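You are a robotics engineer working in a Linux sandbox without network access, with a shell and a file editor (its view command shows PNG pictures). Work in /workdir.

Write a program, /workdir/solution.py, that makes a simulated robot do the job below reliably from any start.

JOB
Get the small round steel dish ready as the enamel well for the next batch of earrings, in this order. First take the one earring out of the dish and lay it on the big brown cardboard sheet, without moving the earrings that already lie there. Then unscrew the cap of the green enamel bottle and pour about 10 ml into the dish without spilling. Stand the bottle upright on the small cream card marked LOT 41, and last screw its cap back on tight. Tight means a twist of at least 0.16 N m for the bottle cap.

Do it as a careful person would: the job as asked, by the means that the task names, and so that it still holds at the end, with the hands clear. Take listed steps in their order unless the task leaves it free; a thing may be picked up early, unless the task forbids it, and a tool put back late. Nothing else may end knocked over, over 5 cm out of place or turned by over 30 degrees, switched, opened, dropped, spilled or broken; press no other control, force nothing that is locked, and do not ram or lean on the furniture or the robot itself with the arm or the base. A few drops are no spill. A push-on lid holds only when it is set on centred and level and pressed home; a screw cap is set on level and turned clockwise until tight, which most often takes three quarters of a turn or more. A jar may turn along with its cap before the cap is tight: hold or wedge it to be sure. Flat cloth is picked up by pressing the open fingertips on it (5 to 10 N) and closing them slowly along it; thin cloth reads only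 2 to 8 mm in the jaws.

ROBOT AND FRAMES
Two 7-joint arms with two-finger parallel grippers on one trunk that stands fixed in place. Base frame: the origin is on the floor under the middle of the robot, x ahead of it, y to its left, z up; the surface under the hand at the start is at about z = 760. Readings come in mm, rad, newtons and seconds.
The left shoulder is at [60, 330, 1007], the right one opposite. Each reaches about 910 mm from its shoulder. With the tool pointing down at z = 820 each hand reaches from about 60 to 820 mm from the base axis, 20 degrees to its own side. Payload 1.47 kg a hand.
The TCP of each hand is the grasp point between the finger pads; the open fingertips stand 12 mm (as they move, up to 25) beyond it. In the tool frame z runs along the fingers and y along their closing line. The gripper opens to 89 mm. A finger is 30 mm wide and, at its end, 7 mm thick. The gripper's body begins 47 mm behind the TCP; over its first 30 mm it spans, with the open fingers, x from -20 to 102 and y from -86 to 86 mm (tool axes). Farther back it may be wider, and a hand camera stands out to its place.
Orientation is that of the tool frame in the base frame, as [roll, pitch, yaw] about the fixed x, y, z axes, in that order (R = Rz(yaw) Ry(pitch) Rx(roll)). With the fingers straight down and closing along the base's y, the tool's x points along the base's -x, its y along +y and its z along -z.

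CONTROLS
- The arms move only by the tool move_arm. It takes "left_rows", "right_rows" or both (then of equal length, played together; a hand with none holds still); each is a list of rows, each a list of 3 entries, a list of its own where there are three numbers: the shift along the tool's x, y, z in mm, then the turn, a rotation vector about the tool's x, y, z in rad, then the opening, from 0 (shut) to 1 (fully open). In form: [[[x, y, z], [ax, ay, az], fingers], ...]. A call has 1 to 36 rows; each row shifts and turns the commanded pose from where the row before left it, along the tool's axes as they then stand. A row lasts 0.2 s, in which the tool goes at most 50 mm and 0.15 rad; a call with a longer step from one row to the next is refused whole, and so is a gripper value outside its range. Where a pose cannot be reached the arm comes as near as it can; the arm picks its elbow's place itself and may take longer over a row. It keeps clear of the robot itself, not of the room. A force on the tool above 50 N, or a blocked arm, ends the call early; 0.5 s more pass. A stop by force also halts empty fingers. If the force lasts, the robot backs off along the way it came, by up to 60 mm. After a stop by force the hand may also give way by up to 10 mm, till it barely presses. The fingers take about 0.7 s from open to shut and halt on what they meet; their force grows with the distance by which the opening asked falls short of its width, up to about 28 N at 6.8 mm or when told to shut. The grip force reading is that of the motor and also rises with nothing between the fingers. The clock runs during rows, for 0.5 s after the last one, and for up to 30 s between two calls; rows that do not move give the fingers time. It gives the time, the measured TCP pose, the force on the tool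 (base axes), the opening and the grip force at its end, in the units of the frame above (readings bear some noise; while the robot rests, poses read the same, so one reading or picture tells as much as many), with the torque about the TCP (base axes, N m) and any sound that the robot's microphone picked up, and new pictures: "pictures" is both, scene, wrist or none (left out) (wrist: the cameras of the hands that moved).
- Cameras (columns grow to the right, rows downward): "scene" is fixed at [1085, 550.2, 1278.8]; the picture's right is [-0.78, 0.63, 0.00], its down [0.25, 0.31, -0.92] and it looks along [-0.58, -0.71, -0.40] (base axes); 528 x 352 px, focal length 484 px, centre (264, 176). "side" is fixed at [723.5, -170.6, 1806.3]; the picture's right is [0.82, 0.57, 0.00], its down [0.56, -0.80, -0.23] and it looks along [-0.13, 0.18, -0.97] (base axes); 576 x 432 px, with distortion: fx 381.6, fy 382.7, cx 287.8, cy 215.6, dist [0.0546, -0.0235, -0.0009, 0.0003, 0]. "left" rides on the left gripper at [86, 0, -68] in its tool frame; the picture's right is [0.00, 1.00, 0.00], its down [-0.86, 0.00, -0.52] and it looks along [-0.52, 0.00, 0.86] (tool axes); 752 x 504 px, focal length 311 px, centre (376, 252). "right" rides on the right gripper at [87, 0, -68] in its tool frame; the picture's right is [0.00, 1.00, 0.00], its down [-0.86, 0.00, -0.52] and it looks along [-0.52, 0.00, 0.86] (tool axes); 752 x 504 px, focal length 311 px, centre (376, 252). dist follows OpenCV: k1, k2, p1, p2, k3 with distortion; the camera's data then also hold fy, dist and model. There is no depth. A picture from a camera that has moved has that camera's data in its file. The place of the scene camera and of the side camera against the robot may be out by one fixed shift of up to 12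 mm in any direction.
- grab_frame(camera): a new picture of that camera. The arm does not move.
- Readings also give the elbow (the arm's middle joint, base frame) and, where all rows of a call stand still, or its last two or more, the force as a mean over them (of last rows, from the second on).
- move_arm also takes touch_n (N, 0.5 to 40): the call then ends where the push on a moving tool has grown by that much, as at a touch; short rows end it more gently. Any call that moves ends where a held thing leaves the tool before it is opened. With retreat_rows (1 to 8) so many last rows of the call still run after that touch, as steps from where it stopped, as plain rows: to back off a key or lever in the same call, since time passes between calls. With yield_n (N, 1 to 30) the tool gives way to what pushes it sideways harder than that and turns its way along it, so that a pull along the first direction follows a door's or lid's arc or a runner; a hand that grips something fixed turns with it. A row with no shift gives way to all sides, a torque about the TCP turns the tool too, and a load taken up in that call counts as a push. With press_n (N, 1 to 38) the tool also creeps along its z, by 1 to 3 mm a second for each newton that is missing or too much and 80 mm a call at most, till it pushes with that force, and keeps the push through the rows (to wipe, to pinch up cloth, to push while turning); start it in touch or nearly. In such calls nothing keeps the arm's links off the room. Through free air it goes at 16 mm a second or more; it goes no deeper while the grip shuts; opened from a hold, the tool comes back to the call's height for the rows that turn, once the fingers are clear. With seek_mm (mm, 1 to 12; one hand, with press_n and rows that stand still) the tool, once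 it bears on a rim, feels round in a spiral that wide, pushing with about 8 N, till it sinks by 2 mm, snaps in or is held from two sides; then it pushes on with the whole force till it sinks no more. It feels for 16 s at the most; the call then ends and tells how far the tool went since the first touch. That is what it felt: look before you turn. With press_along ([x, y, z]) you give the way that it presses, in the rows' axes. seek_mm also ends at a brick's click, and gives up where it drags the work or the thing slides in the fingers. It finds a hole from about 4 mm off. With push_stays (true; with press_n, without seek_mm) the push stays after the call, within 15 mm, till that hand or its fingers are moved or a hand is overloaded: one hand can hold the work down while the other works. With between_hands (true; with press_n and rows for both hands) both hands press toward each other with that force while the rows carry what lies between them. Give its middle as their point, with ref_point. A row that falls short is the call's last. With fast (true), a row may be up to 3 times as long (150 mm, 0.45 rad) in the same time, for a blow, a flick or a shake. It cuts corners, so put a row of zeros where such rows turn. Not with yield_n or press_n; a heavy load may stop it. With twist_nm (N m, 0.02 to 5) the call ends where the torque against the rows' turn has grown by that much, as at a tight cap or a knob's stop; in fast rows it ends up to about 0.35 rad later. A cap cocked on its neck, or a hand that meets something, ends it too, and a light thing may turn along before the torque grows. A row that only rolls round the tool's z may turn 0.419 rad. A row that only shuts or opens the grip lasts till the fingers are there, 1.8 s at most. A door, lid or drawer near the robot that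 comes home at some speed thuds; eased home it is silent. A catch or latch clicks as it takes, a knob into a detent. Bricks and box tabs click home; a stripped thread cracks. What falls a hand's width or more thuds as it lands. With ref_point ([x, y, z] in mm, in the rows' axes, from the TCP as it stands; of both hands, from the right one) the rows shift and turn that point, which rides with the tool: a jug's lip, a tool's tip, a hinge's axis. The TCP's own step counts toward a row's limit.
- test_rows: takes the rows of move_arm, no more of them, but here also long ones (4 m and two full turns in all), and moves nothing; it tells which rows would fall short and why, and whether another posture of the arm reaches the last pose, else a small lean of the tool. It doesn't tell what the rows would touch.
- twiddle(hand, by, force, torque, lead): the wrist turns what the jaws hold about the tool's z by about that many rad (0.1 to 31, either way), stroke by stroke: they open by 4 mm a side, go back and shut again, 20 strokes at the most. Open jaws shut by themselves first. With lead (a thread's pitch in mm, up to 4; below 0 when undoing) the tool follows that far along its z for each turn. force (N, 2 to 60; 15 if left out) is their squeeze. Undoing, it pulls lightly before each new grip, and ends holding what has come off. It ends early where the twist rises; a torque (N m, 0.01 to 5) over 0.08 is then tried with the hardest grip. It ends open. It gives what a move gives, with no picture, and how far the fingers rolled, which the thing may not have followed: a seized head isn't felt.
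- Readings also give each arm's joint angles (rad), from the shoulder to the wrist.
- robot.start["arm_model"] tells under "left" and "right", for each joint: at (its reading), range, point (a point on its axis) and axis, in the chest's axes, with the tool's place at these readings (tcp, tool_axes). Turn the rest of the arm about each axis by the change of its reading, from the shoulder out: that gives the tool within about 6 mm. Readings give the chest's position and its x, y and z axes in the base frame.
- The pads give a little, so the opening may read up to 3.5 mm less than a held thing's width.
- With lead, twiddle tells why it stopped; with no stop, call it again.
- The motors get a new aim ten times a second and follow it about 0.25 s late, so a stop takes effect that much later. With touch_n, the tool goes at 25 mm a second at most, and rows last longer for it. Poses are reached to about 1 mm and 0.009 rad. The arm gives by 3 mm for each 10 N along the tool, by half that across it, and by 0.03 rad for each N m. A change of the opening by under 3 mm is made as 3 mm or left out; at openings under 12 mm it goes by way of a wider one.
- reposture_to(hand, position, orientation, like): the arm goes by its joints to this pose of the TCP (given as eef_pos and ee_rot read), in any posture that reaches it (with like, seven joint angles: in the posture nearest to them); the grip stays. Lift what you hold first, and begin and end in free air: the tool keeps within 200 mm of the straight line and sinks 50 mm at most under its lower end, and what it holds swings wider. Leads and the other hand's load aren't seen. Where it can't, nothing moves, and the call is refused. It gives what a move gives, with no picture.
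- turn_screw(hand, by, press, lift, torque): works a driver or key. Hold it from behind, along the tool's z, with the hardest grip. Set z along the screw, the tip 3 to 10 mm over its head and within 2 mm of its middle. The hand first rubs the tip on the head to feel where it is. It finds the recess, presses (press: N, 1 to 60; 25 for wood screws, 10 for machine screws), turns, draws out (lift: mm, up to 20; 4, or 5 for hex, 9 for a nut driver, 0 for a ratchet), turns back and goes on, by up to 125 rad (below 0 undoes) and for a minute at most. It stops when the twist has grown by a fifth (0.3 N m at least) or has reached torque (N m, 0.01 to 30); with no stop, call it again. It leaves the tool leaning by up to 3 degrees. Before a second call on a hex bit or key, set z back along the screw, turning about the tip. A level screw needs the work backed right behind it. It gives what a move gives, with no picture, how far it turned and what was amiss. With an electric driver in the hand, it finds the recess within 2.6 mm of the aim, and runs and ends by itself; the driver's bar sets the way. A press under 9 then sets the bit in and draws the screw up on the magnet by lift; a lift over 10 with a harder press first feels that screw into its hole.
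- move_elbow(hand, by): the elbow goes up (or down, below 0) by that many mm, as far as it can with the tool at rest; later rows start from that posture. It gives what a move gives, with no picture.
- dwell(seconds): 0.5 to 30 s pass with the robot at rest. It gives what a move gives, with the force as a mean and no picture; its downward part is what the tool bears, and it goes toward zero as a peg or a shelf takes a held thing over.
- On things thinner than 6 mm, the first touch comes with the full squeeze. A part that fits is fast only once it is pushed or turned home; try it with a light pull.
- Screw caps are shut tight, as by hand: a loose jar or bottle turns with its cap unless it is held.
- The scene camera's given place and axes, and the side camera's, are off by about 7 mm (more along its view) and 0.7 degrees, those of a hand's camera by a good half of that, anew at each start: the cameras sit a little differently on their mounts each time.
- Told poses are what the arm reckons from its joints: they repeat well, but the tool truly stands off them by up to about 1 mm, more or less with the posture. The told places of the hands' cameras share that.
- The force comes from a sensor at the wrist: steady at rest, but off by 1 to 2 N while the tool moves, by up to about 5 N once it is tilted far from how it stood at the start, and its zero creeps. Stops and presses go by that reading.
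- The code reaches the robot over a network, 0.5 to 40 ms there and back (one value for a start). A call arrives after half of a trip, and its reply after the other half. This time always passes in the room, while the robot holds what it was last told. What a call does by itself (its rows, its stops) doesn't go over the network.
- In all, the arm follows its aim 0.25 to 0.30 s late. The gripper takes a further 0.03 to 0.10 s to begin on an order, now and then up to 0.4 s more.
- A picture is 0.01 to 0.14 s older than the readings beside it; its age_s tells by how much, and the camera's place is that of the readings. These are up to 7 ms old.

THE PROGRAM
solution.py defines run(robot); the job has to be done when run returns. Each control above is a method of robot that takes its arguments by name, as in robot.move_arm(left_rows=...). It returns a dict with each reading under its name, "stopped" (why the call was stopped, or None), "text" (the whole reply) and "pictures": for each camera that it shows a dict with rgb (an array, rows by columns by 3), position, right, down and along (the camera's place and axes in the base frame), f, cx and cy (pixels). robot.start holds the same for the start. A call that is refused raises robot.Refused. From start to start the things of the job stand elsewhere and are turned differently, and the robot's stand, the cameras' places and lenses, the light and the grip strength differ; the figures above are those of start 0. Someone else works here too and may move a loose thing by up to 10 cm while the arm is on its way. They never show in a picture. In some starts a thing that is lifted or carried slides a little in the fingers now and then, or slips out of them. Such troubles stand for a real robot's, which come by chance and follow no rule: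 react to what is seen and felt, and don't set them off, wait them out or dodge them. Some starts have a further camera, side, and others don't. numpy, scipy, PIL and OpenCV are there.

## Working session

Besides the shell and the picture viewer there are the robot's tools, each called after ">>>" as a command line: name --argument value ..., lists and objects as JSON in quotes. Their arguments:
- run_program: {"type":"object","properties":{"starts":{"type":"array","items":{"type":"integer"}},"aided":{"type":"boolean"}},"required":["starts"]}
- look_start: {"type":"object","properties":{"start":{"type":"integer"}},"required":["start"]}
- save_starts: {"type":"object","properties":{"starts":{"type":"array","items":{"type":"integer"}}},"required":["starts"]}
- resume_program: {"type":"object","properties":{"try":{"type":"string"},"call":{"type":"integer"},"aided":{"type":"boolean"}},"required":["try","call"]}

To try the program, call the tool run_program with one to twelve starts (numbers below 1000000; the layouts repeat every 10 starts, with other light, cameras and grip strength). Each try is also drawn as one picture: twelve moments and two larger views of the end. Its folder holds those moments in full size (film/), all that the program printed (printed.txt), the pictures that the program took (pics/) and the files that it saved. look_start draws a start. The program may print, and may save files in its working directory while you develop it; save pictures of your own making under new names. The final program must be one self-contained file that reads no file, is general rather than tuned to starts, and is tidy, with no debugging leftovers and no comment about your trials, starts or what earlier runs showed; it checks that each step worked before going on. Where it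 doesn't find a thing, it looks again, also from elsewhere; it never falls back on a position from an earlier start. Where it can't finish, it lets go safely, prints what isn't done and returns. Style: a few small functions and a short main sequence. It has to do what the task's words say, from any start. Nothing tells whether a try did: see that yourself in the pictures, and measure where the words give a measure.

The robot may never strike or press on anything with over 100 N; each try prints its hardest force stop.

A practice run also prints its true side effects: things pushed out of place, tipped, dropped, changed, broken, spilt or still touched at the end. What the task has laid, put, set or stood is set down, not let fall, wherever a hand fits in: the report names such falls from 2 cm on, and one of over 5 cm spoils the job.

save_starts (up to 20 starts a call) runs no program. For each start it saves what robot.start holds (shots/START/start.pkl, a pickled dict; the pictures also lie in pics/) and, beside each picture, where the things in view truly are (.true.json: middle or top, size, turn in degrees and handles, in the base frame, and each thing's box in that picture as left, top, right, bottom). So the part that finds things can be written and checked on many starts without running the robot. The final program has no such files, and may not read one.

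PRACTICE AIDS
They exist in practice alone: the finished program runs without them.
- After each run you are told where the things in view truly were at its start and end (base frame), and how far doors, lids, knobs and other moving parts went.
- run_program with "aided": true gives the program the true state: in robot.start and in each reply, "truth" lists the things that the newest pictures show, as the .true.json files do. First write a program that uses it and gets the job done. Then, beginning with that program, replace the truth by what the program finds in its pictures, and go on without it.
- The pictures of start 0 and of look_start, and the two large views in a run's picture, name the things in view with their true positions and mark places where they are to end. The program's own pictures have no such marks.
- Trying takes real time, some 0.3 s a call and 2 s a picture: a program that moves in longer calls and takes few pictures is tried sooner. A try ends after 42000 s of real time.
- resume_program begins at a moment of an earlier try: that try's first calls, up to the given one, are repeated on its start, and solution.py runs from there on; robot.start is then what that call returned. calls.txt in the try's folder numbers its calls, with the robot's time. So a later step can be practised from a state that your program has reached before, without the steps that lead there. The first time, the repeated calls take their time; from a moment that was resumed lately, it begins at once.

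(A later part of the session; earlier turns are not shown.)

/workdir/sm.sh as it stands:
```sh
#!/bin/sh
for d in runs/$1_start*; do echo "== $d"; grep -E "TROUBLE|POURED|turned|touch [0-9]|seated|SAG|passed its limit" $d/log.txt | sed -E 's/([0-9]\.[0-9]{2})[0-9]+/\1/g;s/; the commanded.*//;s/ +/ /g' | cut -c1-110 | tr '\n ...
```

>>> run_program --starts '[71,72,74,75,76,77,78,79,80,86]' --aided true

```text
start 71: the program ran to its end; ended at 261 s after 228 calls; force stops 0; side effects: none; picture: runs/039_start71/film.png
truly, at the start (base frame, mm): green earring middle [640.0, -61.0, 769.0], turned 90.0 degrees; cardboard sheet middle [808.0, -184.0, 762.0], turned 90.0 degrees; green enamel bottle middle [718.0, 210.0, 806.0], turned 7.0 degrees; steel dish middle [640.0, -60.0, 774.0], turned 90.0 degrees; lot card middle [532.0, 69.0, 760.0], turned -114.0 degrees; bottle cap middle [565.0, 330.0, 852.0], turned 90.0 degrees; bottle cap middle [620.0, 275.0, 852.0], turned 90.0 degrees; black enamel bottle middle [565.0, 330.0, 808.0], turned 90.0 degrees; yellow enamel bottle middle [620.0, 275.0, 808.0], turned 90.0 degrees; bottle cap middle [625.0, 385.0, 852.0], turned 90.0 degrees; bottle cap middle [560.0, 450.0, 864.0], turned -90.0 degrees; bottle cap middle [718.0, 210.0, 848.0], turned 7.0 degrees; white enamel bottle middle [625.0, 385.0, 808.0], turned 90.0 degrees; hardener bottle middle [560.0, 450.0, 814.0], turned -90.0 degrees; spray button middle [735.0, 86.0, 861.0], slid to -0.0 (shut 0.0, open 5.0); thinner spray bottle middle [735.0, 86.0, 805.0], turned 30.0 degrees
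truly, at the end (base frame, mm): green earring middle [753.0, -108.0, 765.0], turned 119.0 degrees; cardboard sheet middle [808.0, -184.0, 762.0], turned 90.0 degrees; green enamel bottle middle [532.0, 74.0, 807.0], turned 4.0 degrees; steel dish middle [641.0, -57.0, 774.0], turned 90.0 degrees; lot card middle [532.0, 69.0, 760.0], turned -114.0 degrees; bottle cap middle [532.0, 74.0, 849.0], turned 46.0 degrees; bottle cap middle [565.0, 330.0, 852.0], turned 90.0 degrees; black enamel bottle middle [565.0, 330.0, 808.0], turned 90.0 degrees; bottle cap middle [560.0, 450.0, 864.0], turned -90.0 degrees; bottle cap middle [620.0, 275.0, 852.0], turned 90.0 degrees; spray button middle [735.0, 86.0, 861.0], slid to -0.0 (shut 0.0, open 5.0); red earring middle [763.0, -25.0, 772.0], turned -55.0 degrees; red earring middle [762.0, -34.0, 768.0], turned -22.0 degrees; thinner spray bottle middle [735.0, 86.0, 805.0], turned 30.0 degrees; bottle cap middle [625.0, 385.0, 852.0], turned 90.0 degrees; red earring middle [763.0, -35.0, 762.0], turned -101.0 degrees
truly, parts that move: spray button slides from 0 (shut) to 5 (open) mm: -0 at the start, -0 to -0 on the way, -0 at the end
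Done.

start 72: the program ran to its end; ended at 239 s after 219 calls; force stops 0; side effects: none; picture: runs/039_start72/film.png
truly, at the start (base frame, mm): green earring middle [590.0, -60.0, 769.0], turned 90.0 degrees; cardboard sheet middle [758.0, -183.0, 762.0], turned 90.0 degrees; green enamel bottle middle [802.0, 65.0, 806.0], turned -55.0 degrees; steel dish middle [590.0, -60.0, 774.0], turned 90.0 degrees; lot card middle [483.0, -7.0, 760.0], turned 8.0 degrees; bottle cap middle [570.0, 275.0, 852.0], turned 90.0 degrees; bottle cap middle [515.0, 330.0, 852.0], turned 90.0 degrees; yellow enamel bottle middle [570.0, 275.0, 808.0], turned 90.0 degrees; spray button middle [685.0, 87.0, 861.0], slid to -0.0 (shut 0.0, open 5.0); black enamel bottle middle [515.0, 330.0, 808.0], turned 90.0 degrees; bottle cap middle [575.0, 385.0, 852.0], turned 90.0 degrees; bottle cap middle [510.0, 450.0, 864.0], turned -90.0 degrees; cigarette butt middle [575.0, -440.0, 767.0], turned -20.0 degrees; thinner spray bottle middle [685.0, 87.0, 805.0], turned 30.0 degrees
truly, at the end (base frame, mm): green earring middle [705.0, -108.0, 765.0], turned 117.0 degrees; cardboard sheet middle [758.0, -183.0, 762.0], turned 90.0 degrees; green enamel bottle middle [483.0, -5.0, 807.0], turned -56.0 degrees; steel dish middle [591.0, -54.0, 774.0], turned 89.0 degrees; lot card middle [483.0, -7.0, 760.0], turned 8.0 degrees; bottle cap middle [483.0, -5.0, 849.0], turned -17.0 degrees; bottle cap middle [515.0, 330.0, 852.0], turned 90.0 degrees; bottle cap middle [570.0, 275.0, 852.0], turned 90.0 degrees; black enamel bottle middle [515.0, 330.0, 808.0], turned 90.0 degrees; bottle cap middle [510.0, 450.0, 864.0], turned -90.0 degrees; bottle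 cap middle [575.0, 385.0, 852.0], turned 90.0 degrees; yellow enamel bottle middle [570.0, 275.0, 808.0], turned 90.0 degrees; hardener bottle middle [510.0, 450.0, 814.0], turned -90.0 degrees; white enamel bottle middle [575.0, 385.0, 808.0], turned 90.0 degrees; red earring middle [713.0, -34.0, 762.0], turned -101.0 degrees; red earring middle [712.0, -33.0, 768.0], turned -22.0 degrees
truly, parts that move: spray button slides from 0 (shut) to 5 (open) mm: -0 at the start, -0 to -0 on the way, -0 at the end
Done.

start 74: the program ran to its end; ended at 259 s after 226 calls; force stops 0; side effects: none; picture: runs/039_start74/film.png
truly, at the start (base frame, mm): green earring middle [590.0, -110.0, 769.0], turned 90.0 degrees; cardboard sheet middle [758.0, -233.0, 762.0], turned 90.0 degrees; green enamel bottle middle [828.0, 103.0, 806.0], turned -35.0 degrees; steel dish middle [590.0, -110.0, 774.0], turned 90.0 degrees; lot card middle [471.0, 1.0, 760.0], turned 84.0 degrees; bottle cap middle [515.0, 280.0, 852.0], turned 90.0 degrees; bottle cap middle [570.0, 225.0, 852.0], turned 90.0 degrees; black enamel bottle middle [515.0, 280.0, 808.0], turned 90.0 degrees; yellow enamel bottle middle [570.0, 225.0, 808.0], turned 90.0 degrees; bottle cap middle [575.0, 335.0, 852.0], turned 90.0 degrees; bottle cap middle [510.0, 400.0, 864.0], turned -90.0 degrees; white enamel bottle middle [575.0, 335.0, 808.0], turned 90.0 degrees; spray button middle [685.0, 37.0, 861.0], slid to -0.0 (shut 0.0, open 5.0); hardener bottle middle [510.0, 400.0, 814.0], turned -90.0 degrees; thinner spray bottle middle [685.0, 37.0, 805.0], turned 30.0 degrees; mixing cup middle [685.0, 270.0, 786.0], turned 90.0 degrees
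truly, at the end (base frame, mm): green earring middle [704.0, -154.0, 765.0], turned 112.0 degrees; cardboard sheet middle [758.0, -233.0, 762.0], turned 90.0 degrees; green enamel bottle middle [470.0, 1.0, 807.0], turned -35.0 degrees; steel dish middle [591.0, -104.0, 774.0], turned 90.0 degrees; lot card middle [471.0, 1.0, 760.0], turned 85.0 degrees; bottle cap middle [470.0, 1.0, 849.0], turned 4.0 degrees; bottle cap middle [515.0, 280.0, 852.0], turned 90.0 degrees; bottle cap middle [510.0, 400.0, 864.0], turned -90.0 degrees; black enamel bottle middle [515.0, 280.0, 808.0], turned 90.0 degrees; bottle cap middle [575.0, 335.0, 852.0], turned 90.0 degrees; bottle cap middle [570.0, 225.0, 852.0], turned 90.0 degrees; hardener bottle middle [510.0, 400.0, 814.0], turned -90.0 degrees; white enamel bottle middle [575.0, 335.0, 808.0], turned 90.0 degrees; yellow enamel bottle middle [570.0, 225.0, 808.0], turned 90.0 degrees; wooden stirrer middle [515.0, 497.0, 828.0], turned 90.0 degrees; spray button middle [685.0, 37.0, 861.0], slid to -0.0 (shut 0.0, open 5.0)
truly, parts that move: spray button slides from 0 (shut) to 5 (open) mm: -0 at the start, -0 to -0 on the way, -0 at the end
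Done.

start 75: the program ran to its end; ended at 238 s after 222 calls; force stops 0; side effects: none; picture: runs/039_start75/film.png
truly, at the start (base frame, mm): green earring middle [590.0, -110.0, 769.0], turned 90.0 degrees; cardboard sheet middle [758.0, -233.0, 762.0], turned 90.0 degrees; green enamel bottle middle [887.0, 88.0, 806.0], turned 13.0 degrees; steel dish middle [590.0, -110.0, 774.0], turned 90.0 degrees; lot card middle [471.0, 8.0, 760.0], turned -178.0 degrees; bottle cap middle [515.0, 280.0, 852.0], turned 90.0 degrees; bottle cap middle [570.0, 225.0, 852.0], turned 90.0 degrees; black enamel bottle middle [515.0, 280.0, 808.0], turned 90.0 degrees; yellow enamel bottle middle [570.0, 225.0, 808.0], turned 90.0 degrees; bottle cap middle [575.0, 335.0, 852.0], turned 90.0 degrees; spray button middle [685.0, 37.0, 861.0], slid to -0.0 (shut 0.0, open 5.0); bottle cap middle [510.0, 400.0, 864.0], turned -90.0 degrees; white enamel bottle middle [575.0, 335.0, 808.0], turned 90.0 degrees; cigarette butt middle [575.0, -490.0, 767.0], turned -20.0 degrees; thinner spray bottle middle [685.0, 37.0, 805.0], turned 30.0 degrees; hardener bottle middle [510.0, 400.0, 814.0], turned -90.0 degrees
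truly, at the end (base frame, mm): green earring middle [702.0, -160.0, 765.0], turned 112.0 degrees; cardboard sheet middle [758.0, -233.0, 762.0], turned 90.0 degrees; green enamel bottle middle [469.0, 10.0, 807.0], turned 12.0 degrees; steel dish middle [593.0, -104.0, 774.0], turned 94.0 degrees; lot card middle [471.0, 8.0, 760.0], turned -179.0 degrees; bottle cap middle [469.0, 10.0, 849.0], turned 52.0 degrees; bottle cap middle [515.0, 280.0, 852.0], turned 90.0 degrees; bottle cap middle [510.0, 400.0, 864.0], turned -90.0 degrees; black enamel bottle middle [515.0, 280.0, 808.0], turned 90.0 degrees; bottle cap middle [575.0, 335.0, 852.0], turned 90.0 degrees; bottle cap middle [570.0, 225.0, 852.0], turned 90.0 degrees; hardener bottle middle [510.0, 400.0, 814.0], turned -90.0 degrees; white enamel bottle middle [575.0, 335.0, 808.0], turned 90.0 degrees; yellow enamel bottle middle [570.0, 225.0, 808.0], turned 90.0 degrees; spray button middle [685.0, 37.0, 861.0], slid to -0.0 (shut 0.0, open 5.0); red earring middle [713.0, -74.0, 772.0], turned -55.0 degrees
truly, parts that move: spray button slides from 0 (shut) to 5 (open) mm: -0 at the start, -0 to -0 on the way, -0 at the end; blanks drawer slides from 0 (shut) to 85 (open) mm: -0 at the start, -0 to -0 on the way, -0 at the end; yellow drawer slides from 0 (shut) to 85 (open) mm: 0 at the start, 0 to 0 on the way, 0 at the end
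Done.

start 76: the program ran to its end; ended at 245 s after 222 calls; force stops 0; side effects: none; picture: runs/039_start76/film.png
truly, at the start (base frame, mm): cardboard sheet middle [758.0, -184.0, 762.0], turned 90.0 degrees; green enamel bottle middle [818.0, 239.0, 806.0], turned -128.0 degrees; steel dish middle [590.0, -60.0, 774.0], turned 90.0 degrees; lot card middle [488.0, -102.0, 760.0], turned 0.0 degrees; bottle cap middle [515.0, 330.0, 852.0], turned 90.0 degrees; bottle cap middle [570.0, 275.0, 852.0], turned 90.0 degrees; black enamel bottle middle [515.0, 330.0, 808.0], turned 90.0 degrees; bottle cap middle [510.0, 450.0, 864.0], turned -90.0 degrees; yellow enamel bottle middle [570.0, 275.0, 808.0], turned 90.0 degrees; bottle cap middle [575.0, 385.0, 852.0], turned 90.0 degrees; hardener bottle middle [510.0, 450.0, 814.0], turned -90.0 degrees; white enamel bottle middle [575.0, 385.0, 808.0], turned 90.0 degrees; spray button middle [685.0, 86.0, 861.0], slid to -0.0 (shut 0.0, open 5.0)
truly, at the end (base frame, mm): green earring middle [702.0, -116.0, 765.0], turned 124.0 degrees; cardboard sheet middle [758.0, -183.0, 762.0], turned 90.0 degrees; green enamel bottle middle [489.0, -102.0, 807.0], turned -129.0 degrees; steel dish middle [590.0, -59.0, 774.0], turned 90.0 degrees; lot card middle [488.0, -102.0, 760.0], turned 0.0 degrees; bottle cap middle [489.0, -102.0, 849.0], turned -91.0 degrees; bottle cap middle [515.0, 330.0, 852.0], turned 90.0 degrees; bottle cap middle [570.0, 275.0, 852.0], turned 90.0 degrees; black enamel bottle middle [515.0, 330.0, 808.0], turned 90.0 degrees; bottle cap middle [510.0, 450.0, 864.0], turned -90.0 degrees; bottle cap middle [575.0, 385.0, 852.0], turned 90.0 degrees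; cigarette butt middle [575.0, -441.0, 767.0], turned -20.0 degrees; yellow enamel bottle middle [570.0, 275.0, 808.0], turned 90.0 degrees; hardener bottle middle [510.0, 450.0, 814.0], turned -90.0 degrees; white enamel bottle middle [575.0, 385.0, 808.0], turned 90.0 degrees; black ashtray middle [621.0, -453.0, 774.0], turned 89.0 degrees
truly, parts that move: spray button slides from 0 (shut) to 5 (open) mm: -0 at the start, -0 to -0 on the way, -0 at the end; blanks drawer slides from 0 (shut) to 85 (open) mm: -0 at the start, -0 to -0 on the way, -0 at the end
Done.

start 77: the program ran to its end; ended at 241 s after 213 calls; force stops 0; side effects: none; picture: runs/039_start77/film.png
truly, at the start (base frame, mm): green earring middle [640.0, -60.0, 769.0], turned 90.0 degrees; cardboard sheet middle [808.0, -183.0, 762.0], turned 90.0 degrees; green enamel bottle middle [542.0, 141.0, 806.0], turned -92.0 degrees; steel dish middle [640.0, -60.0, 774.0], turned 90.0 degrees; lot card middle [542.0, 58.0, 760.0], turned -104.0 degrees; bottle cap middle [565.0, 330.0, 852.0], turned 90.0 degrees; bottle cap middle [542.0, 141.0, 848.0], turned -92.0 degrees; bottle cap middle [620.0, 275.0, 852.0], turned 90.0 degrees; black enamel bottle middle [565.0, 330.0, 808.0], turned 90.0 degrees; bottle cap middle [560.0, 450.0, 864.0], turned -90.0 degrees; bottle cap middle [625.0, 385.0, 852.0], turned 90.0 degrees; yellow enamel bottle middle [620.0, 275.0, 808.0], turned 90.0 degrees; white enamel bottle middle [625.0, 385.0, 808.0], turned 90.0 degrees; hardener bottle middle [560.0, 450.0, 814.0], turned -90.0 degrees; spray button middle [735.0, 87.0, 861.0], slid to -0.0 (shut 0.0, open 5.0); wooden stirrer middle [565.0, 547.0, 828.0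], turned 90.0 degrees
truly, at the end (base frame, mm): green earring middle [755.0, -106.0, 765.0], turned 121.0 degrees; cardboard sheet middle [808.0, -183.0, 762.0], turned 90.0 degrees; green enamel bottle middle [538.0, 57.0, 807.0], turned -88.0 degrees; steel dish middle [641.0, -54.0, 774.0], turned 90.0 degrees; lot card middle [542.0, 58.0, 760.0], turned -104.0 degrees; bottle cap middle [538.0, 57.0, 849.0], turned -47.0 degrees; bottle cap middle [565.0, 330.0, 852.0], turned 90.0 degrees; black enamel bottle middle [565.0, 330.0, 808.0], turned 90.0 degrees; bottle cap middle [560.0, 450.0, 864.0], turned -90.0 degrees; bottle cap middle [620.0, 275.0, 852.0], turned 90.0 degrees; spray button middle [735.0, 87.0, 861.0], slid to -0.0 (shut 0.0, open 5.0); red earring middle [763.0, -24.0, 772.0], turned -55.0 degrees; red earring middle [762.0, -33.0, 768.0], turned -22.0 degrees; red earring middle [763.0, -34.0, 762.0], turned -101.0 degrees; red earring middle [765.0, -25.0, 769.0], turned -87.0 degrees; red earring middle [762.0, -23.0, 762.0], turned 94.0 degrees
truly, parts that move: spray button slides from 0 (shut) to 5 (open) mm: -0 at the start, -0 to -0 on the way, -0 at the end
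Done.

start 78: the program ran to its end; ended at 238 s after 225 calls; force stops 0; side effects: none; picture: runs/039_start78/film.png
truly, at the start (base frame, mm): green earring middle [590.0, -61.0, 769.0], turned 90.0 degrees; cardboard sheet middle [758.0, -184.0, 762.0], turned 90.0 degrees; green enamel bottle middle [587.0, 220.0, 806.0], turned 35.0 degrees; steel dish middle [590.0, -60.0, 774.0], turned 90.0 degrees; lot card middle [480.0, 20.0, 760.0], turned 90.0 degrees; bottle cap middle [515.0, 330.0, 852.0], turned 90.0 degrees; bottle cap middle [570.0, 275.0, 852.0], turned 90.0 degrees; bottle cap middle [587.0, 220.0, 848.0], turned 35.0 degrees; black enamel bottle middle [515.0, 330.0, 808.0], turned 90.0 degrees; bottle cap middle [510.0, 450.0, 864.0], turned -90.0 degrees; bottle cap middle [575.0, 385.0, 852.0], turned 90.0 degrees; yellow enamel bottle middle [570.0, 275.0, 808.0], turned 90.0 degrees; spray button middle [685.0, 86.0, 861.0], slid to -0.0 (shut 0.0, open 5.0); white enamel bottle middle [575.0, 385.0, 808.0], turned 90.0 degrees; hardener bottle middle [510.0, 450.0, 814.0], turned -90.0 degrees; thinner spray bottle middle [685.0, 86.0, 805.0], turned 30.0 degrees
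truly, at the end (base frame, mm): green earring middle [705.0, -111.0, 765.0], turned -74.0 degrees; cardboard sheet middle [758.0, -184.0, 762.0], turned 90.0 degrees; green enamel bottle middle [480.0, 22.0, 807.0], turned 34.0 degrees; steel dish middle [593.0, -50.0, 774.0], turned 93.0 degrees; lot card middle [480.0, 20.0, 760.0], turned 90.0 degrees; bottle cap middle [480.0, 22.0, 849.0], turned 80.0 degrees; bottle cap middle [515.0, 330.0, 852.0], turned 90.0 degrees; bottle cap middle [570.0, 275.0, 852.0], turned 90.0 degrees; black enamel bottle middle [515.0, 330.0, 808.0], turned 90.0 degrees; bottle cap middle [510.0, 450.0, 864.0], turned -90.0 degrees; bottle cap middle [575.0, 385.0, 852.0], turned 90.0 degrees; yellow enamel bottle middle [570.0, 275.0, 808.0], turned 90.0 degrees; hardener bottle middle [510.0, 450.0, 814.0], turned -90.0 degrees; white enamel bottle middle [575.0, 385.0, 808.0], turned 90.0 degrees; red earring middle [713.0, -25.0, 772.0], turned -55.0 degrees; red earring middle [712.0, -34.0, 768.0], turned -22.0 degrees
truly, parts that move: spray button slides from 0 (shut) to 5 (open) mm: -0 at the start, -0 to -0 on the way, -0 at the end
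Done.

start 79: the program ran to its end; ended at 238 s after 218 calls; force stops 0; side effects: none; picture: runs/039_start79/film.png
truly, at the start (base frame, mm): green earring middle [590.0, -10.0, 769.0], turned 90.0 degrees; cardboard sheet middle [758.0, -133.0, 762.0], turned 90.0 degrees; green enamel bottle middle [677.0, 252.0, 806.0], turned 153.0 degrees; steel dish middle [590.0, -10.0, 774.0], turned 90.0 degrees; lot card middle [511.0, 104.0, 760.0], turned 76.0 degrees; bottle cap middle [515.0, 380.0, 852.0], turned 90.0 degrees; bottle cap middle [570.0, 325.0, 852.0], turned 90.0 degrees; black enamel bottle middle [515.0, 380.0, 808.0], turned 90.0 degrees; yellow enamel bottle middle [570.0, 325.0, 808.0], turned 90.0 degrees; bottle cap middle [575.0, 435.0, 852.0], turned 90.0 degrees; bottle cap middle [510.0, 500.0, 864.0], turned -90.0 degrees; bottle cap middle [677.0, 252.0, 848.0], turned 153.0 degrees; white enamel bottle middle [575.0, 435.0, 808.0], turned 90.0 degrees; spray button middle [684.0, 137.0, 861.0], slid to -0.0 (shut 0.0, open 5.0); hardener bottle middle [510.0, 500.0, 814.0], turned -90.0 degrees; thinner spray bottle middle [684.0, 137.0, 805.0], turned 30.0 degrees
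truly, at the end (base frame, mm): green earring middle [707.0, -62.0, 765.0], turned -89.0 degrees; cardboard sheet middle [758.0, -133.0, 762.0], turned 90.0 degrees; green enamel bottle middle [509.0, 106.0, 807.0], turned 144.0 degrees; steel dish middle [592.0, -3.0, 774.0], turned 90.0 degrees; lot card middle [511.0, 104.0, 760.0], turned 76.0 degrees; bottle cap middle [509.0, 106.0, 849.0], turned -178.0 degrees; bottle cap middle [515.0, 380.0, 852.0], turned 90.0 degrees; bottle cap middle [570.0, 325.0, 852.0], turned 90.0 degrees; black enamel bottle middle [515.0, 380.0, 808.0], turned 90.0 degrees; yellow enamel bottle middle [570.0, 325.0, 808.0], turned 90.0 degrees; bottle cap middle [510.0, 500.0, 864.0], turned -90.0 degrees; bottle cap middle [575.0, 435.0, 852.0], turned 90.0 degrees; spray button middle [684.0, 137.0, 861.0], slid to -0.0 (shut 0.0, open 5.0); red earring middle [712.0, 26.0, 772.0], turned -55.0 degrees; red earring middle [712.0, 17.0, 768.0], turned -22.0 degrees; red earring middle [713.0, 16.0, 762.0], turned -101.0 degrees
truly, parts that move: spray button slides from 0 (shut) to 5 (open) mm: -0 at the start, -0 to -0 on the way, -0 at the end
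Done.

start 80: the program ran to its end; ended at 236 s after 216 calls; force stops 0; side effects: none; picture: runs/039_start80/film.png
truly, at the start (base frame, mm): green earring middle [590.0, -61.0, 769.0], turned 90.0 degrees; cardboard sheet middle [758.0, -184.0, 762.0], turned 90.0 degrees; green enamel bottle middle [639.0, 145.0, 806.0], turned -72.0 degrees; steel dish middle [590.0, -60.0, 774.0], turned 90.0 degrees; lot card middle [480.0, 20.0, 760.0], turned 90.0 degrees; bottle cap middle [515.0, 330.0, 852.0], turned 90.0 degrees; bottle cap middle [570.0, 275.0, 852.0], turned 90.0 degrees; black enamel bottle middle [515.0, 330.0, 808.0], turned 90.0 degrees; yellow enamel bottle middle [570.0, 275.0, 808.0], turned 90.0 degrees; bottle cap middle [575.0, 385.0, 852.0], turned 90.0 degrees; bottle cap middle [639.0, 145.0, 848.0], turned -72.0 degrees; bottle cap middle [510.0, 450.0, 864.0], turned -90.0 degrees; white enamel bottle middle [575.0, 385.0, 808.0], turned 90.0 degrees; spray button middle [685.0, 86.0, 861.0], slid to -0.0 (shut 0.0, open 5.0); hardener bottle middle [510.0, 450.0, 814.0], turned -90.0 degrees; thinner spray bottle middle [685.0, 86.0, 805.0], turned 30.0 degrees
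truly, at the end (base frame, mm): green earring middle [704.0, -104.0, 765.0], turned 118.0 degrees; cardboard sheet middle [758.0, -184.0, 762.0], turned 90.0 degrees; green enamel bottle middle [479.0, 19.0, 807.0], turned -72.0 degrees; steel dish middle [592.0, -45.0, 774.0], turned 89.0 degrees; lot card middle [480.0, 20.0, 760.0], turned 90.0 degrees; bottle cap middle [479.0, 19.0, 849.0], turned -35.0 degrees; bottle cap middle [515.0, 330.0, 852.0], turned 90.0 degrees; bottle cap middle [570.0, 275.0, 852.0], turned 90.0 degrees; black enamel bottle middle [515.0, 330.0, 808.0], turned 90.0 degrees; bottle cap middle [575.0, 385.0, 852.0], turned 90.0 degrees; yellow enamel bottle middle [570.0, 275.0, 808.0], turned 90.0 degrees; hardener bottle middle [510.0, 450.0, 814.0], turned -90.0 degrees; white enamel bottle middle [575.0, 385.0, 808.0], turned 90.0 degrees; red earring middle [713.0, -25.0, 772.0], turned -55.0 degrees; red earring middle [712.0, -34.0, 768.0], turned -22.0 degrees; red earring middle [713.0, -35.0, 762.0], turned -101.0 degrees
truly, parts that move: spray button slides from 0 (shut) to 5 (open) mm: -0 at the start, -0 to -0 on the way, -0 at the end
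Done.

start 86: the program ran to its end; ended at 257 s after 219 calls; force stops 0; side effects: none; picture: runs/039_start86/film.png
truly, at the start (base frame, mm): green earring middle [590.0, -61.0, 769.0], turned 90.0 degrees; cardboard sheet middle [758.0, -184.0, 762.0], turned 90.0 degrees; green enamel bottle middle [818.0, 239.0, 806.0], turned -128.0 degrees; steel dish middle [590.0, -60.0, 774.0], turned 90.0 degrees; lot card middle [488.0, -102.0, 760.0], turned 0.0 degrees; bottle cap middle [515.0, 330.0, 852.0], turned 90.0 degrees; bottle cap middle [570.0, 275.0, 852.0], turned 90.0 degrees; black enamel bottle middle [515.0, 330.0, 808.0], turned 90.0 degrees; yellow enamel bottle middle [570.0, 275.0, 808.0], turned 90.0 degrees; bottle cap middle [575.0, 385.0, 852.0], turned 90.0 degrees; bottle cap middle [510.0, 450.0, 864.0], turned -90.0 degrees; spray button middle [685.0, 86.0, 861.0], slid to -0.0 (shut 0.0, open 5.0); white enamel bottle middle [575.0, 385.0, 808.0], turned 90.0 degrees; hardener bottle middle [510.0, 450.0, 814.0], turned -90.0 degrees; thinner spray bottle middle [685.0, 86.0, 805.0], turned 30.0 degrees; bottle cap middle [742.0, 125.0, 837.0], turned 90.0 degrees
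truly, at the end (base frame, mm): green earring middle [706.0, -110.0, 765.0], turned 116.0 degrees; cardboard sheet middle [758.0, -183.0, 762.0], turned 90.0 degrees; green enamel bottle middle [485.0, -101.0, 807.0], turned -117.0 degrees; steel dish middle [592.0, -58.0, 774.0], turned 90.0 degrees; lot card middle [488.0, -102.0, 760.0], turned 0.0 degrees; bottle cap middle [485.0, -101.0, 849.0], turned -92.0 degrees; bottle cap middle [515.0, 330.0, 852.0], turned 90.0 degrees; bottle cap middle [570.0, 275.0, 852.0], turned 90.0 degrees; black enamel bottle middle [515.0, 330.0, 808.0], turned 90.0 degrees; bottle cap middle [510.0, 450.0, 864.0], turned -90.0 degrees; bottle cap middle [575.0, 385.0, 852.0], turned 90.0 degrees; cigarette butt middle [575.0, -441.0, 767.0], turned -20.0 degrees; yellow enamel bottle middle [570.0, 275.0, 808.0], turned 90.0 degrees; hardener bottle middle [510.0, 450.0, 814.0], turned -90.0 degrees; white enamel bottle middle [575.0, 385.0, 808.0], turned 90.0 degrees; black ashtray middle [621.0, -453.0, 774.0], turned 89.0 degrees
truly, parts that move: spray button slides from 0 (shut) to 5 (open) mm: -0 at the start, -0 to -0 on the way, -0 at the end
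Done.
```

```bash
cd /workdir; ./sm.sh 039
```

```text
== runs/039_start71
 SAG 1, 1, 6, 7;POURED 10.51, 4, 7, 7; touch 108.81; seated 108.91; turned 75.78 twist -0.01 z 107.39; turned 151.68 twist -0.01 z 107.91; turned 186.95 twist 0.25 z 106.52;
== runs/039_start72
 SAG 1, 2, 1, 1;POURED 10.79, 2, 2, 2; touch 126.10; seated 117.90; turned 75.89 twist -0.03 z 106.84; turned 152.18 twist -0.03 z 104.31; turned 187.17 twist 0.29 z 107.52;
== runs/039_start74
 SAG 2, 1, 1, 1;POURED 9.35, 1, 1, 1; touch 110.07; seated 109.87; turned 76.19 twist -0.03 z 107.06; turned 152.38 twist -0.01 z 106.75; turned 188.29 twist 0.28 z 108.73;
== runs/039_start75
 SAG 0, -1, -1, -1;POURED 9.80, -1, -1, -1; touch 117.62; seated 109.32; turned 76.01 twist -0.03 z 106.22; turned 152.15 twist -0.01 z 107.31; turned 188.86 twist 0.29 z 106.79;
== runs/039_start76
 SAG 0, 0, 1, 0;POURED 10.06, 0, 0, 0; touch 118.06; seated 109.66; turned 76.01 twist -0.01 z 107.96; turned 151.80 twist -0.01 z 107.76; turned 190.46 twist 0.31 z 107.64;
== runs/039_start77
 SAG 1, 2, 2, 2;POURED 9.58, 2, 1, 2; touch 124.00; seated 115.20; turned 76.01 twist -0.04 z 107.93; turned 152.08 twist -0.03 z 107.13; turned 188.84 twist 0.21 z 107.81;
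== runs/039_start78
 SAG 0, 0, 0, -1;POURED 9.87, -1, 0, 0; touch 118.52; seated 109.92; turned 76.01 twist 0.0 z 107.24; turned 152.19 twist -0.01 z 107.24; turned 189.36 twist 0.29 z 107.34;
== runs/039_start79
 SAG 1, 1, 1, 1;POURED 10.38, 1, 1, 1; touch 118.77; seated 110.47; turned 75.76 twist -0.02 z 107.75; turned 151.93 twist -0.02 z 107.79; turned 185.41 twist 0.27 z 108.80;
== runs/039_start80
 SAG 0, 0, 0, 0;POURED 10.29, -1, 0, 0; touch 118.79; seated 110.59; turned 76.28 twist -0.01 z 106.48; turned 152.16 twist -0.01 z 108.06; turned 190.74 twist 0.31 z 108.41;
== runs/039_start86
 SAG 0, 1, 1, 1;POURED 9.59, 2, 2, 1; touch 108.52; seated 108.72; turned 76.24 twist 0.0 z 107.54; turned 152.14 twist -0.02 z 107.54; turned 187.60 twist 0.27 z 107.46;
```

```bash
cd /workdir && cat build.sh && wc -l src/*.py && cat src/0_dev.py && cat src/1_arm.py
```

```text
#!/bin/sh
# dev build: build.sh [extra.py]
cat src/1_arm.py src/0_dev.py src/2_calib.py src/3_see.py src/4_job.py $1 > solution.py; python -m py_compile solution.py
   29 src/0_dev.py
  211 src/1_arm.py
   58 src/2_calib.py
  179 src/3_see.py
  506 src/4_job.py
  983 total
import pickle,os,sys
def note(*a):
    with open('log.txt','a') as f: print(*a,file=f)
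LAST={}
def _r(v,n=1): return np.round(np.array(v,float),n).tolist()
def _who():
    f=sys._getframe(2);names=[]
    while f and f.f_code.co_name!='run':
        if f.f_code.co_name not in('look','look_at','play','go','reach','persist','<lambda>','<listcomp>'): names.append(f.f_code.co_name)
        f=f.f_back
    return names
def aim(goal,p,R): LAST['aim']=(goal,p,R)
def log(h,rows,opt,reply):
    a=LAST.pop('aim',None);stop=reply['stopped'];who='/'.join(_who()[:2][::-1])
    snd=[l for l in reply['text'].split('\n') if 'sound' in l or 'heard' in l or 'went since' in l]
    if a:
        goal,p,R=a;e=h.pos-p;ang=np.degrees(Rotation.from_matrix(R.T@h.axes).magnitude())
        s=f"go {_r(goal,0)} {'SHORT ' if (np.linalg.norm(e)>4 or ang>2) and not stop else ''}err {_r(e)} {ang:.1f}"
    else: s=f"at {_r(h.pos)} {_r(h.angles,0)}"
    note(f"  {h.readings['clock']} {h.name[0]} {who} {s} gap {h.gap}>{h.read('opening')} F {_r(h.read('wrist_force'))} Mz {h.read('moment')[2]} E {_r(h.read('elbow'),0)} Q {_r(h.read('joint angles'),2)}",opt or '',('STOP '+stop.split(':',1)[-1][:70]) if stop else '',*snd)
def keep(h,reply):
    LAST['n']=LAST.get('n',0)+1;LAST['truth']=reply.get('truth');tag='-'.join(_who()[:2][::-1])
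    pic=reply['pictures'][h.name]
    pickle.dump(dict(pic=pic,truth=reply.get('truth'),pos=h.pos,axes=h.axes,mount=h.mount,tint=h.tint,hand=h.name,opening=h.read('opening'),clock=h.readings['clock'],taken=reply.get('taken')),open(f"k{LAST['n']:03d}_{tag}.pkl",'wb'))
    for t in reply.get('truth') or []:
        if t['name'] in('green earring','green enamel bottle','steel dish','lot card','cardboard sheet'):
            now=(*t['centre'],t['yaw'],t['tilt']);old=LAST.get(t['name'])
            if old is None or np.abs(np.subtract(old,now)).max()>2: note('     TRUE',t['name'],now);LAST[t['name']]=now
    note(f"    pic {LAST['n']} {tag} {reply.get('taken')}")
"""Readies the steel dish as an enamel well: earring out, 10 ml in, bottle capped on its card.

Lengths are in mm and angles in degrees, in the base frame. A hand's attitude is (az, tilt):
the fingers lean by tilt from straight down toward the bearing az, with the camera on that side.
"""
import time
from contextlib import suppress
from functools import cached_property

import cv2
import numpy as np
from scipy.optimize import least_squares, minimize
from scipy.spatial.transform import Rotation

TABLE, SHEET_TOP, DISH_FLOOR, DISH_RIM = 760.0, 763.5, 767.5, 787.0
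DISH_RADIUS = 41.3
CARD_SIDES = (90, 130)
BODY = ((0, 15.0), (2, 16.2), (60, 16.2), (73, 11.5))  # (height, radius) along the bottle
CAPPED = (BODY, ((75, 13.2), (95, 13.2)))
UNCAPPED = (BODY, ((75, 13.3), (77, 13.3)), ((75, 10.3), (92, 10.3)))
CAP = (((0, 13.2), (14, 13.2)),)
TIP = 25.3  # how far the nearly shut fingertips stand beyond the TCP
FULL_OPENING = 88.8
SHOULDER = np.array([60.0, 330.0])
CAMERA = np.array([87.0, 0.0, -68.0])
UP = np.array([0.0, 0.0, 1.0])
TIPS = TIP * UP
CIRCLE = Rotation.from_euler("z", np.arange(0, 360, 12)[:, None], degrees=True).apply([1, 0, 0])
STILL = (np.zeros(3), np.zeros(3))


class Trouble(Exception):
    """A step could not be finished."""


def attitude(az, tilt):
    return Rotation.from_euler("ZY", [az, -tilt], degrees=True).as_matrix() @ np.diag([1.0, -1, -1])


def heading(az):
    return np.array([np.cos(np.radians(az)), np.sin(np.radians(az)), 0.0])


def at(xy, z):
    return np.array([xy[0], xy[1], z], float)


def apart(a, b):
    return float(np.linalg.norm(np.subtract(a[:2], b[:2])))


def grid(centre, half, cell):
    """Points of a level square, x along the columns and y along the rows."""
    steps = np.arange(-half, half + cell / 2, cell)
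    x, y = np.meshgrid(steps, steps)
    return np.dstack([x, y, 0 * x]) + centre


def blur(image, sigma):
    return cv2.GaussianBlur(image, (0, 0), sigma)


class View:
    """A picture of a hand's camera, corrected for the error of its mount and for its colour cast."""

    def __init__(self, picture, mount=np.zeros(6), tint=np.ones(3)):
        self.picture, self.tint = picture, tint
        told = np.column_stack([picture[key] for key in ("right", "down", "along")])
        self.axes = told @ Rotation.from_rotvec(mount[3:] / 1000).as_matrix()
        self.origin = picture["position"] + told @ mount[:3]
        self.f, self.centre = picture["f"], np.array([picture["cx"], picture["cy"]]) - 0.5

    @cached_property
    def rgb(self):
        return (self.picture["rgb"] / self.tint).astype(np.float32)

    def pixels(self, points):
        local = (points - self.origin) @ self.axes
        return self.f * local[..., :2] / np.maximum(local[..., 2:], 1) + self.centre

    def points(self, pixels, z):
        flat = (pixels - self.centre) / self.f
        rays = np.concatenate([flat, np.ones_like(flat[..., :1])], -1) @ self.axes.T
        return self.origin + rays * (z - self.origin[2]) / rays[..., 2:]

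    def sample(self, points, image=None):
        """The colours seen at a grid of points, or what an image of the same size holds there."""
        return cv2.remap(self.rgb if image is None else image, self.pixels(points).astype(np.float32), None, cv2.INTER_LINEAR)


class Hand:
    """One arm with its gripper and its camera. Both hands share the newest readings and where things last were."""

    def __init__(self, robot, name, readings, where):
        self.robot, self.name, self.readings, self.where = robot, name, readings, where
        self.side, self.least_az = (1, 150) if name == "left" else (-1, -150)
        self.gap, self.cargo, self.sag = FULL_OPENING, None, 0
        self.mount, self.tint = np.zeros(6), np.ones(3)

    def read(self, key):
        return np.array(self.readings[f"{self.name}_{key}"], float)

    @property
    def pos(self):
        return self.read("eef_pos")

    @property
    def axes(self):
        return Rotation.from_euler("xyz", self.read("ee_rot")).as_matrix()

    @property
    def tips(self):
        return self.pos + self.axes @ TIPS

    @property
    def angles(self):
        _, y, z = self.axes.T
        az = (np.degrees(np.arctan2(y[0], -y[1])) - self.least_az) % 360 + self.least_az
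        return az, np.degrees(np.arctan2(z @ heading(az), -z[2]))

    @property
    def holds(self):
        return self.gap == 0 and self.read("opening") >= 0.4

    def bearing(self, way):
        """The az along a level way, or as near to it as the wrist turns."""
        return self.least_az + np.clip((np.degrees(np.arctan2(way[1], way[0])) - self.least_az + 12) % 360 - 12, 5, 330)

    def lean_toward(self, place):
        """An attitude in which the hand reaches the place: the farther, the more it leans."""
        way = place[:2] - SHOULDER * [1, self.side]
        return self.bearing(way), np.interp(np.linalg.norm(way), [660, 700, 780, 840, 880], [0, 15, 30, 42, 55])

    def play(self, rows, **options):
        """Runs the rows. With options, tells whether they stopped the hand; without, a stop is trouble."""
        for i in range(0, len(rows), 36):
            part = [[list(map(float, shift)), list(map(float, turn)), self.gap / FULL_OPENING] for shift, turn in rows[i:i + 36]]
            held, reply = self.holds, self.robot.move_arm(**{f"{self.name}_rows": part}, pictures="none", **options)
            self.readings.update(reply)
            if held:
                self.where[self.cargo] = at(self.tips, TABLE)
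            log(self, rows, options, reply)
            if reply["stopped"] and not options:
                raise Trouble(reply["stopped"])
            if reply["stopped"]:
                return True
        return False

    def go(self, pos=None, az=None, tilt=None, point=np.zeros(3), step=35, turn=7.5, **options):
        """Moves a point of the tool (the TCP if none is given) in a line to pos."""
        p, R = self.pos, self.axes
        start = np.r_[p + R @ point, self.angles]
        goal = np.r_[start[:3] if pos is None else pos, start[3] if az is None else az, start[4] if tilt is None else tilt]
        way = goal - start
        count = int(np.ceil(max(np.linalg.norm(way[:3]) / step, np.hypot(*way[3:]) / turn, 0.5)))
        rows = []
        for share in np.arange(1, count + 1) / count:
            here = start + share * way
            S = attitude(*here[3:])
            q = here[:3] - S @ point
            rows.append((R.T @ (q - p), Rotation.from_matrix(R.T @ S).as_rotvec()))
            p, R = q, S
        aim(goal, p, R)
        return self.play(rows, **options)

    def reach(self, pos, az=None, tilt=None, point=np.zeros(3), step=20):
        """A move that has to arrive."""
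        self.go(pos, az, tilt, point, step)
        if np.linalg.norm(self.pos + self.axes @ point - pos) > 8:
            raise Trouble(f"the {self.name} hand cannot reach {np.round(pos)}")

    def touch_down(self, depth, force):
        """Sinks slowly by up to depth; tells whether it met something."""
        return self.go(self.pos - depth * UP, step=1.5, touch_n=force)

    def rise(self, z):
        if self.pos[2] < z:
            self.go(at(self.pos, z), step=20)

    def roll(self, angle, turn, **options):
        """Turns about the fingers' axis, clockwise as seen from the wrist."""
        count = int(np.ceil(abs(angle) / turn))
        return self.play([(np.zeros(3), np.radians(angle / count) * UP)] * count, **options)

    def grip(self, gap, **options):
        self.gap = gap
        self.play([STILL], **options)
        return float(self.read("opening"))

    def take(self, name, least, most, **options):
        """Shuts the fingers on a thing, which then has to read between least and most wide."""
        gap, self.cargo, self.sag = self.gap, name, 0
        if not least < self.grip(0, **options) < most:
            self.grip(gap)
            raise Trouble(f"the fingers missed the {name}")

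    def reposture(self, pos, az, tilt, like):
        turn = Rotation.from_matrix(attitude(az, tilt)).as_euler("xyz")
        self.readings.update(self.robot.reposture_to(
            hand=self.name, position=list(map(float, pos)), orientation=list(map(float, turn)), like=like))

    def look(self):
        reply = self.robot.grab_frame(camera=self.name)
        keep(self, reply)
        return View(reply["pictures"][self.name], self.mount, self.tint)

    def look_at(self, target, az, tilt, distance):
        """Takes a picture with the target well clear of the fingers."""
        sight = attitude(az, tilt) @ [-0.3, 0, 0.954]
        self.go(target - distance * sight, az, tilt, point=CAMERA, step=30, turn=7)
        return self.look()
```

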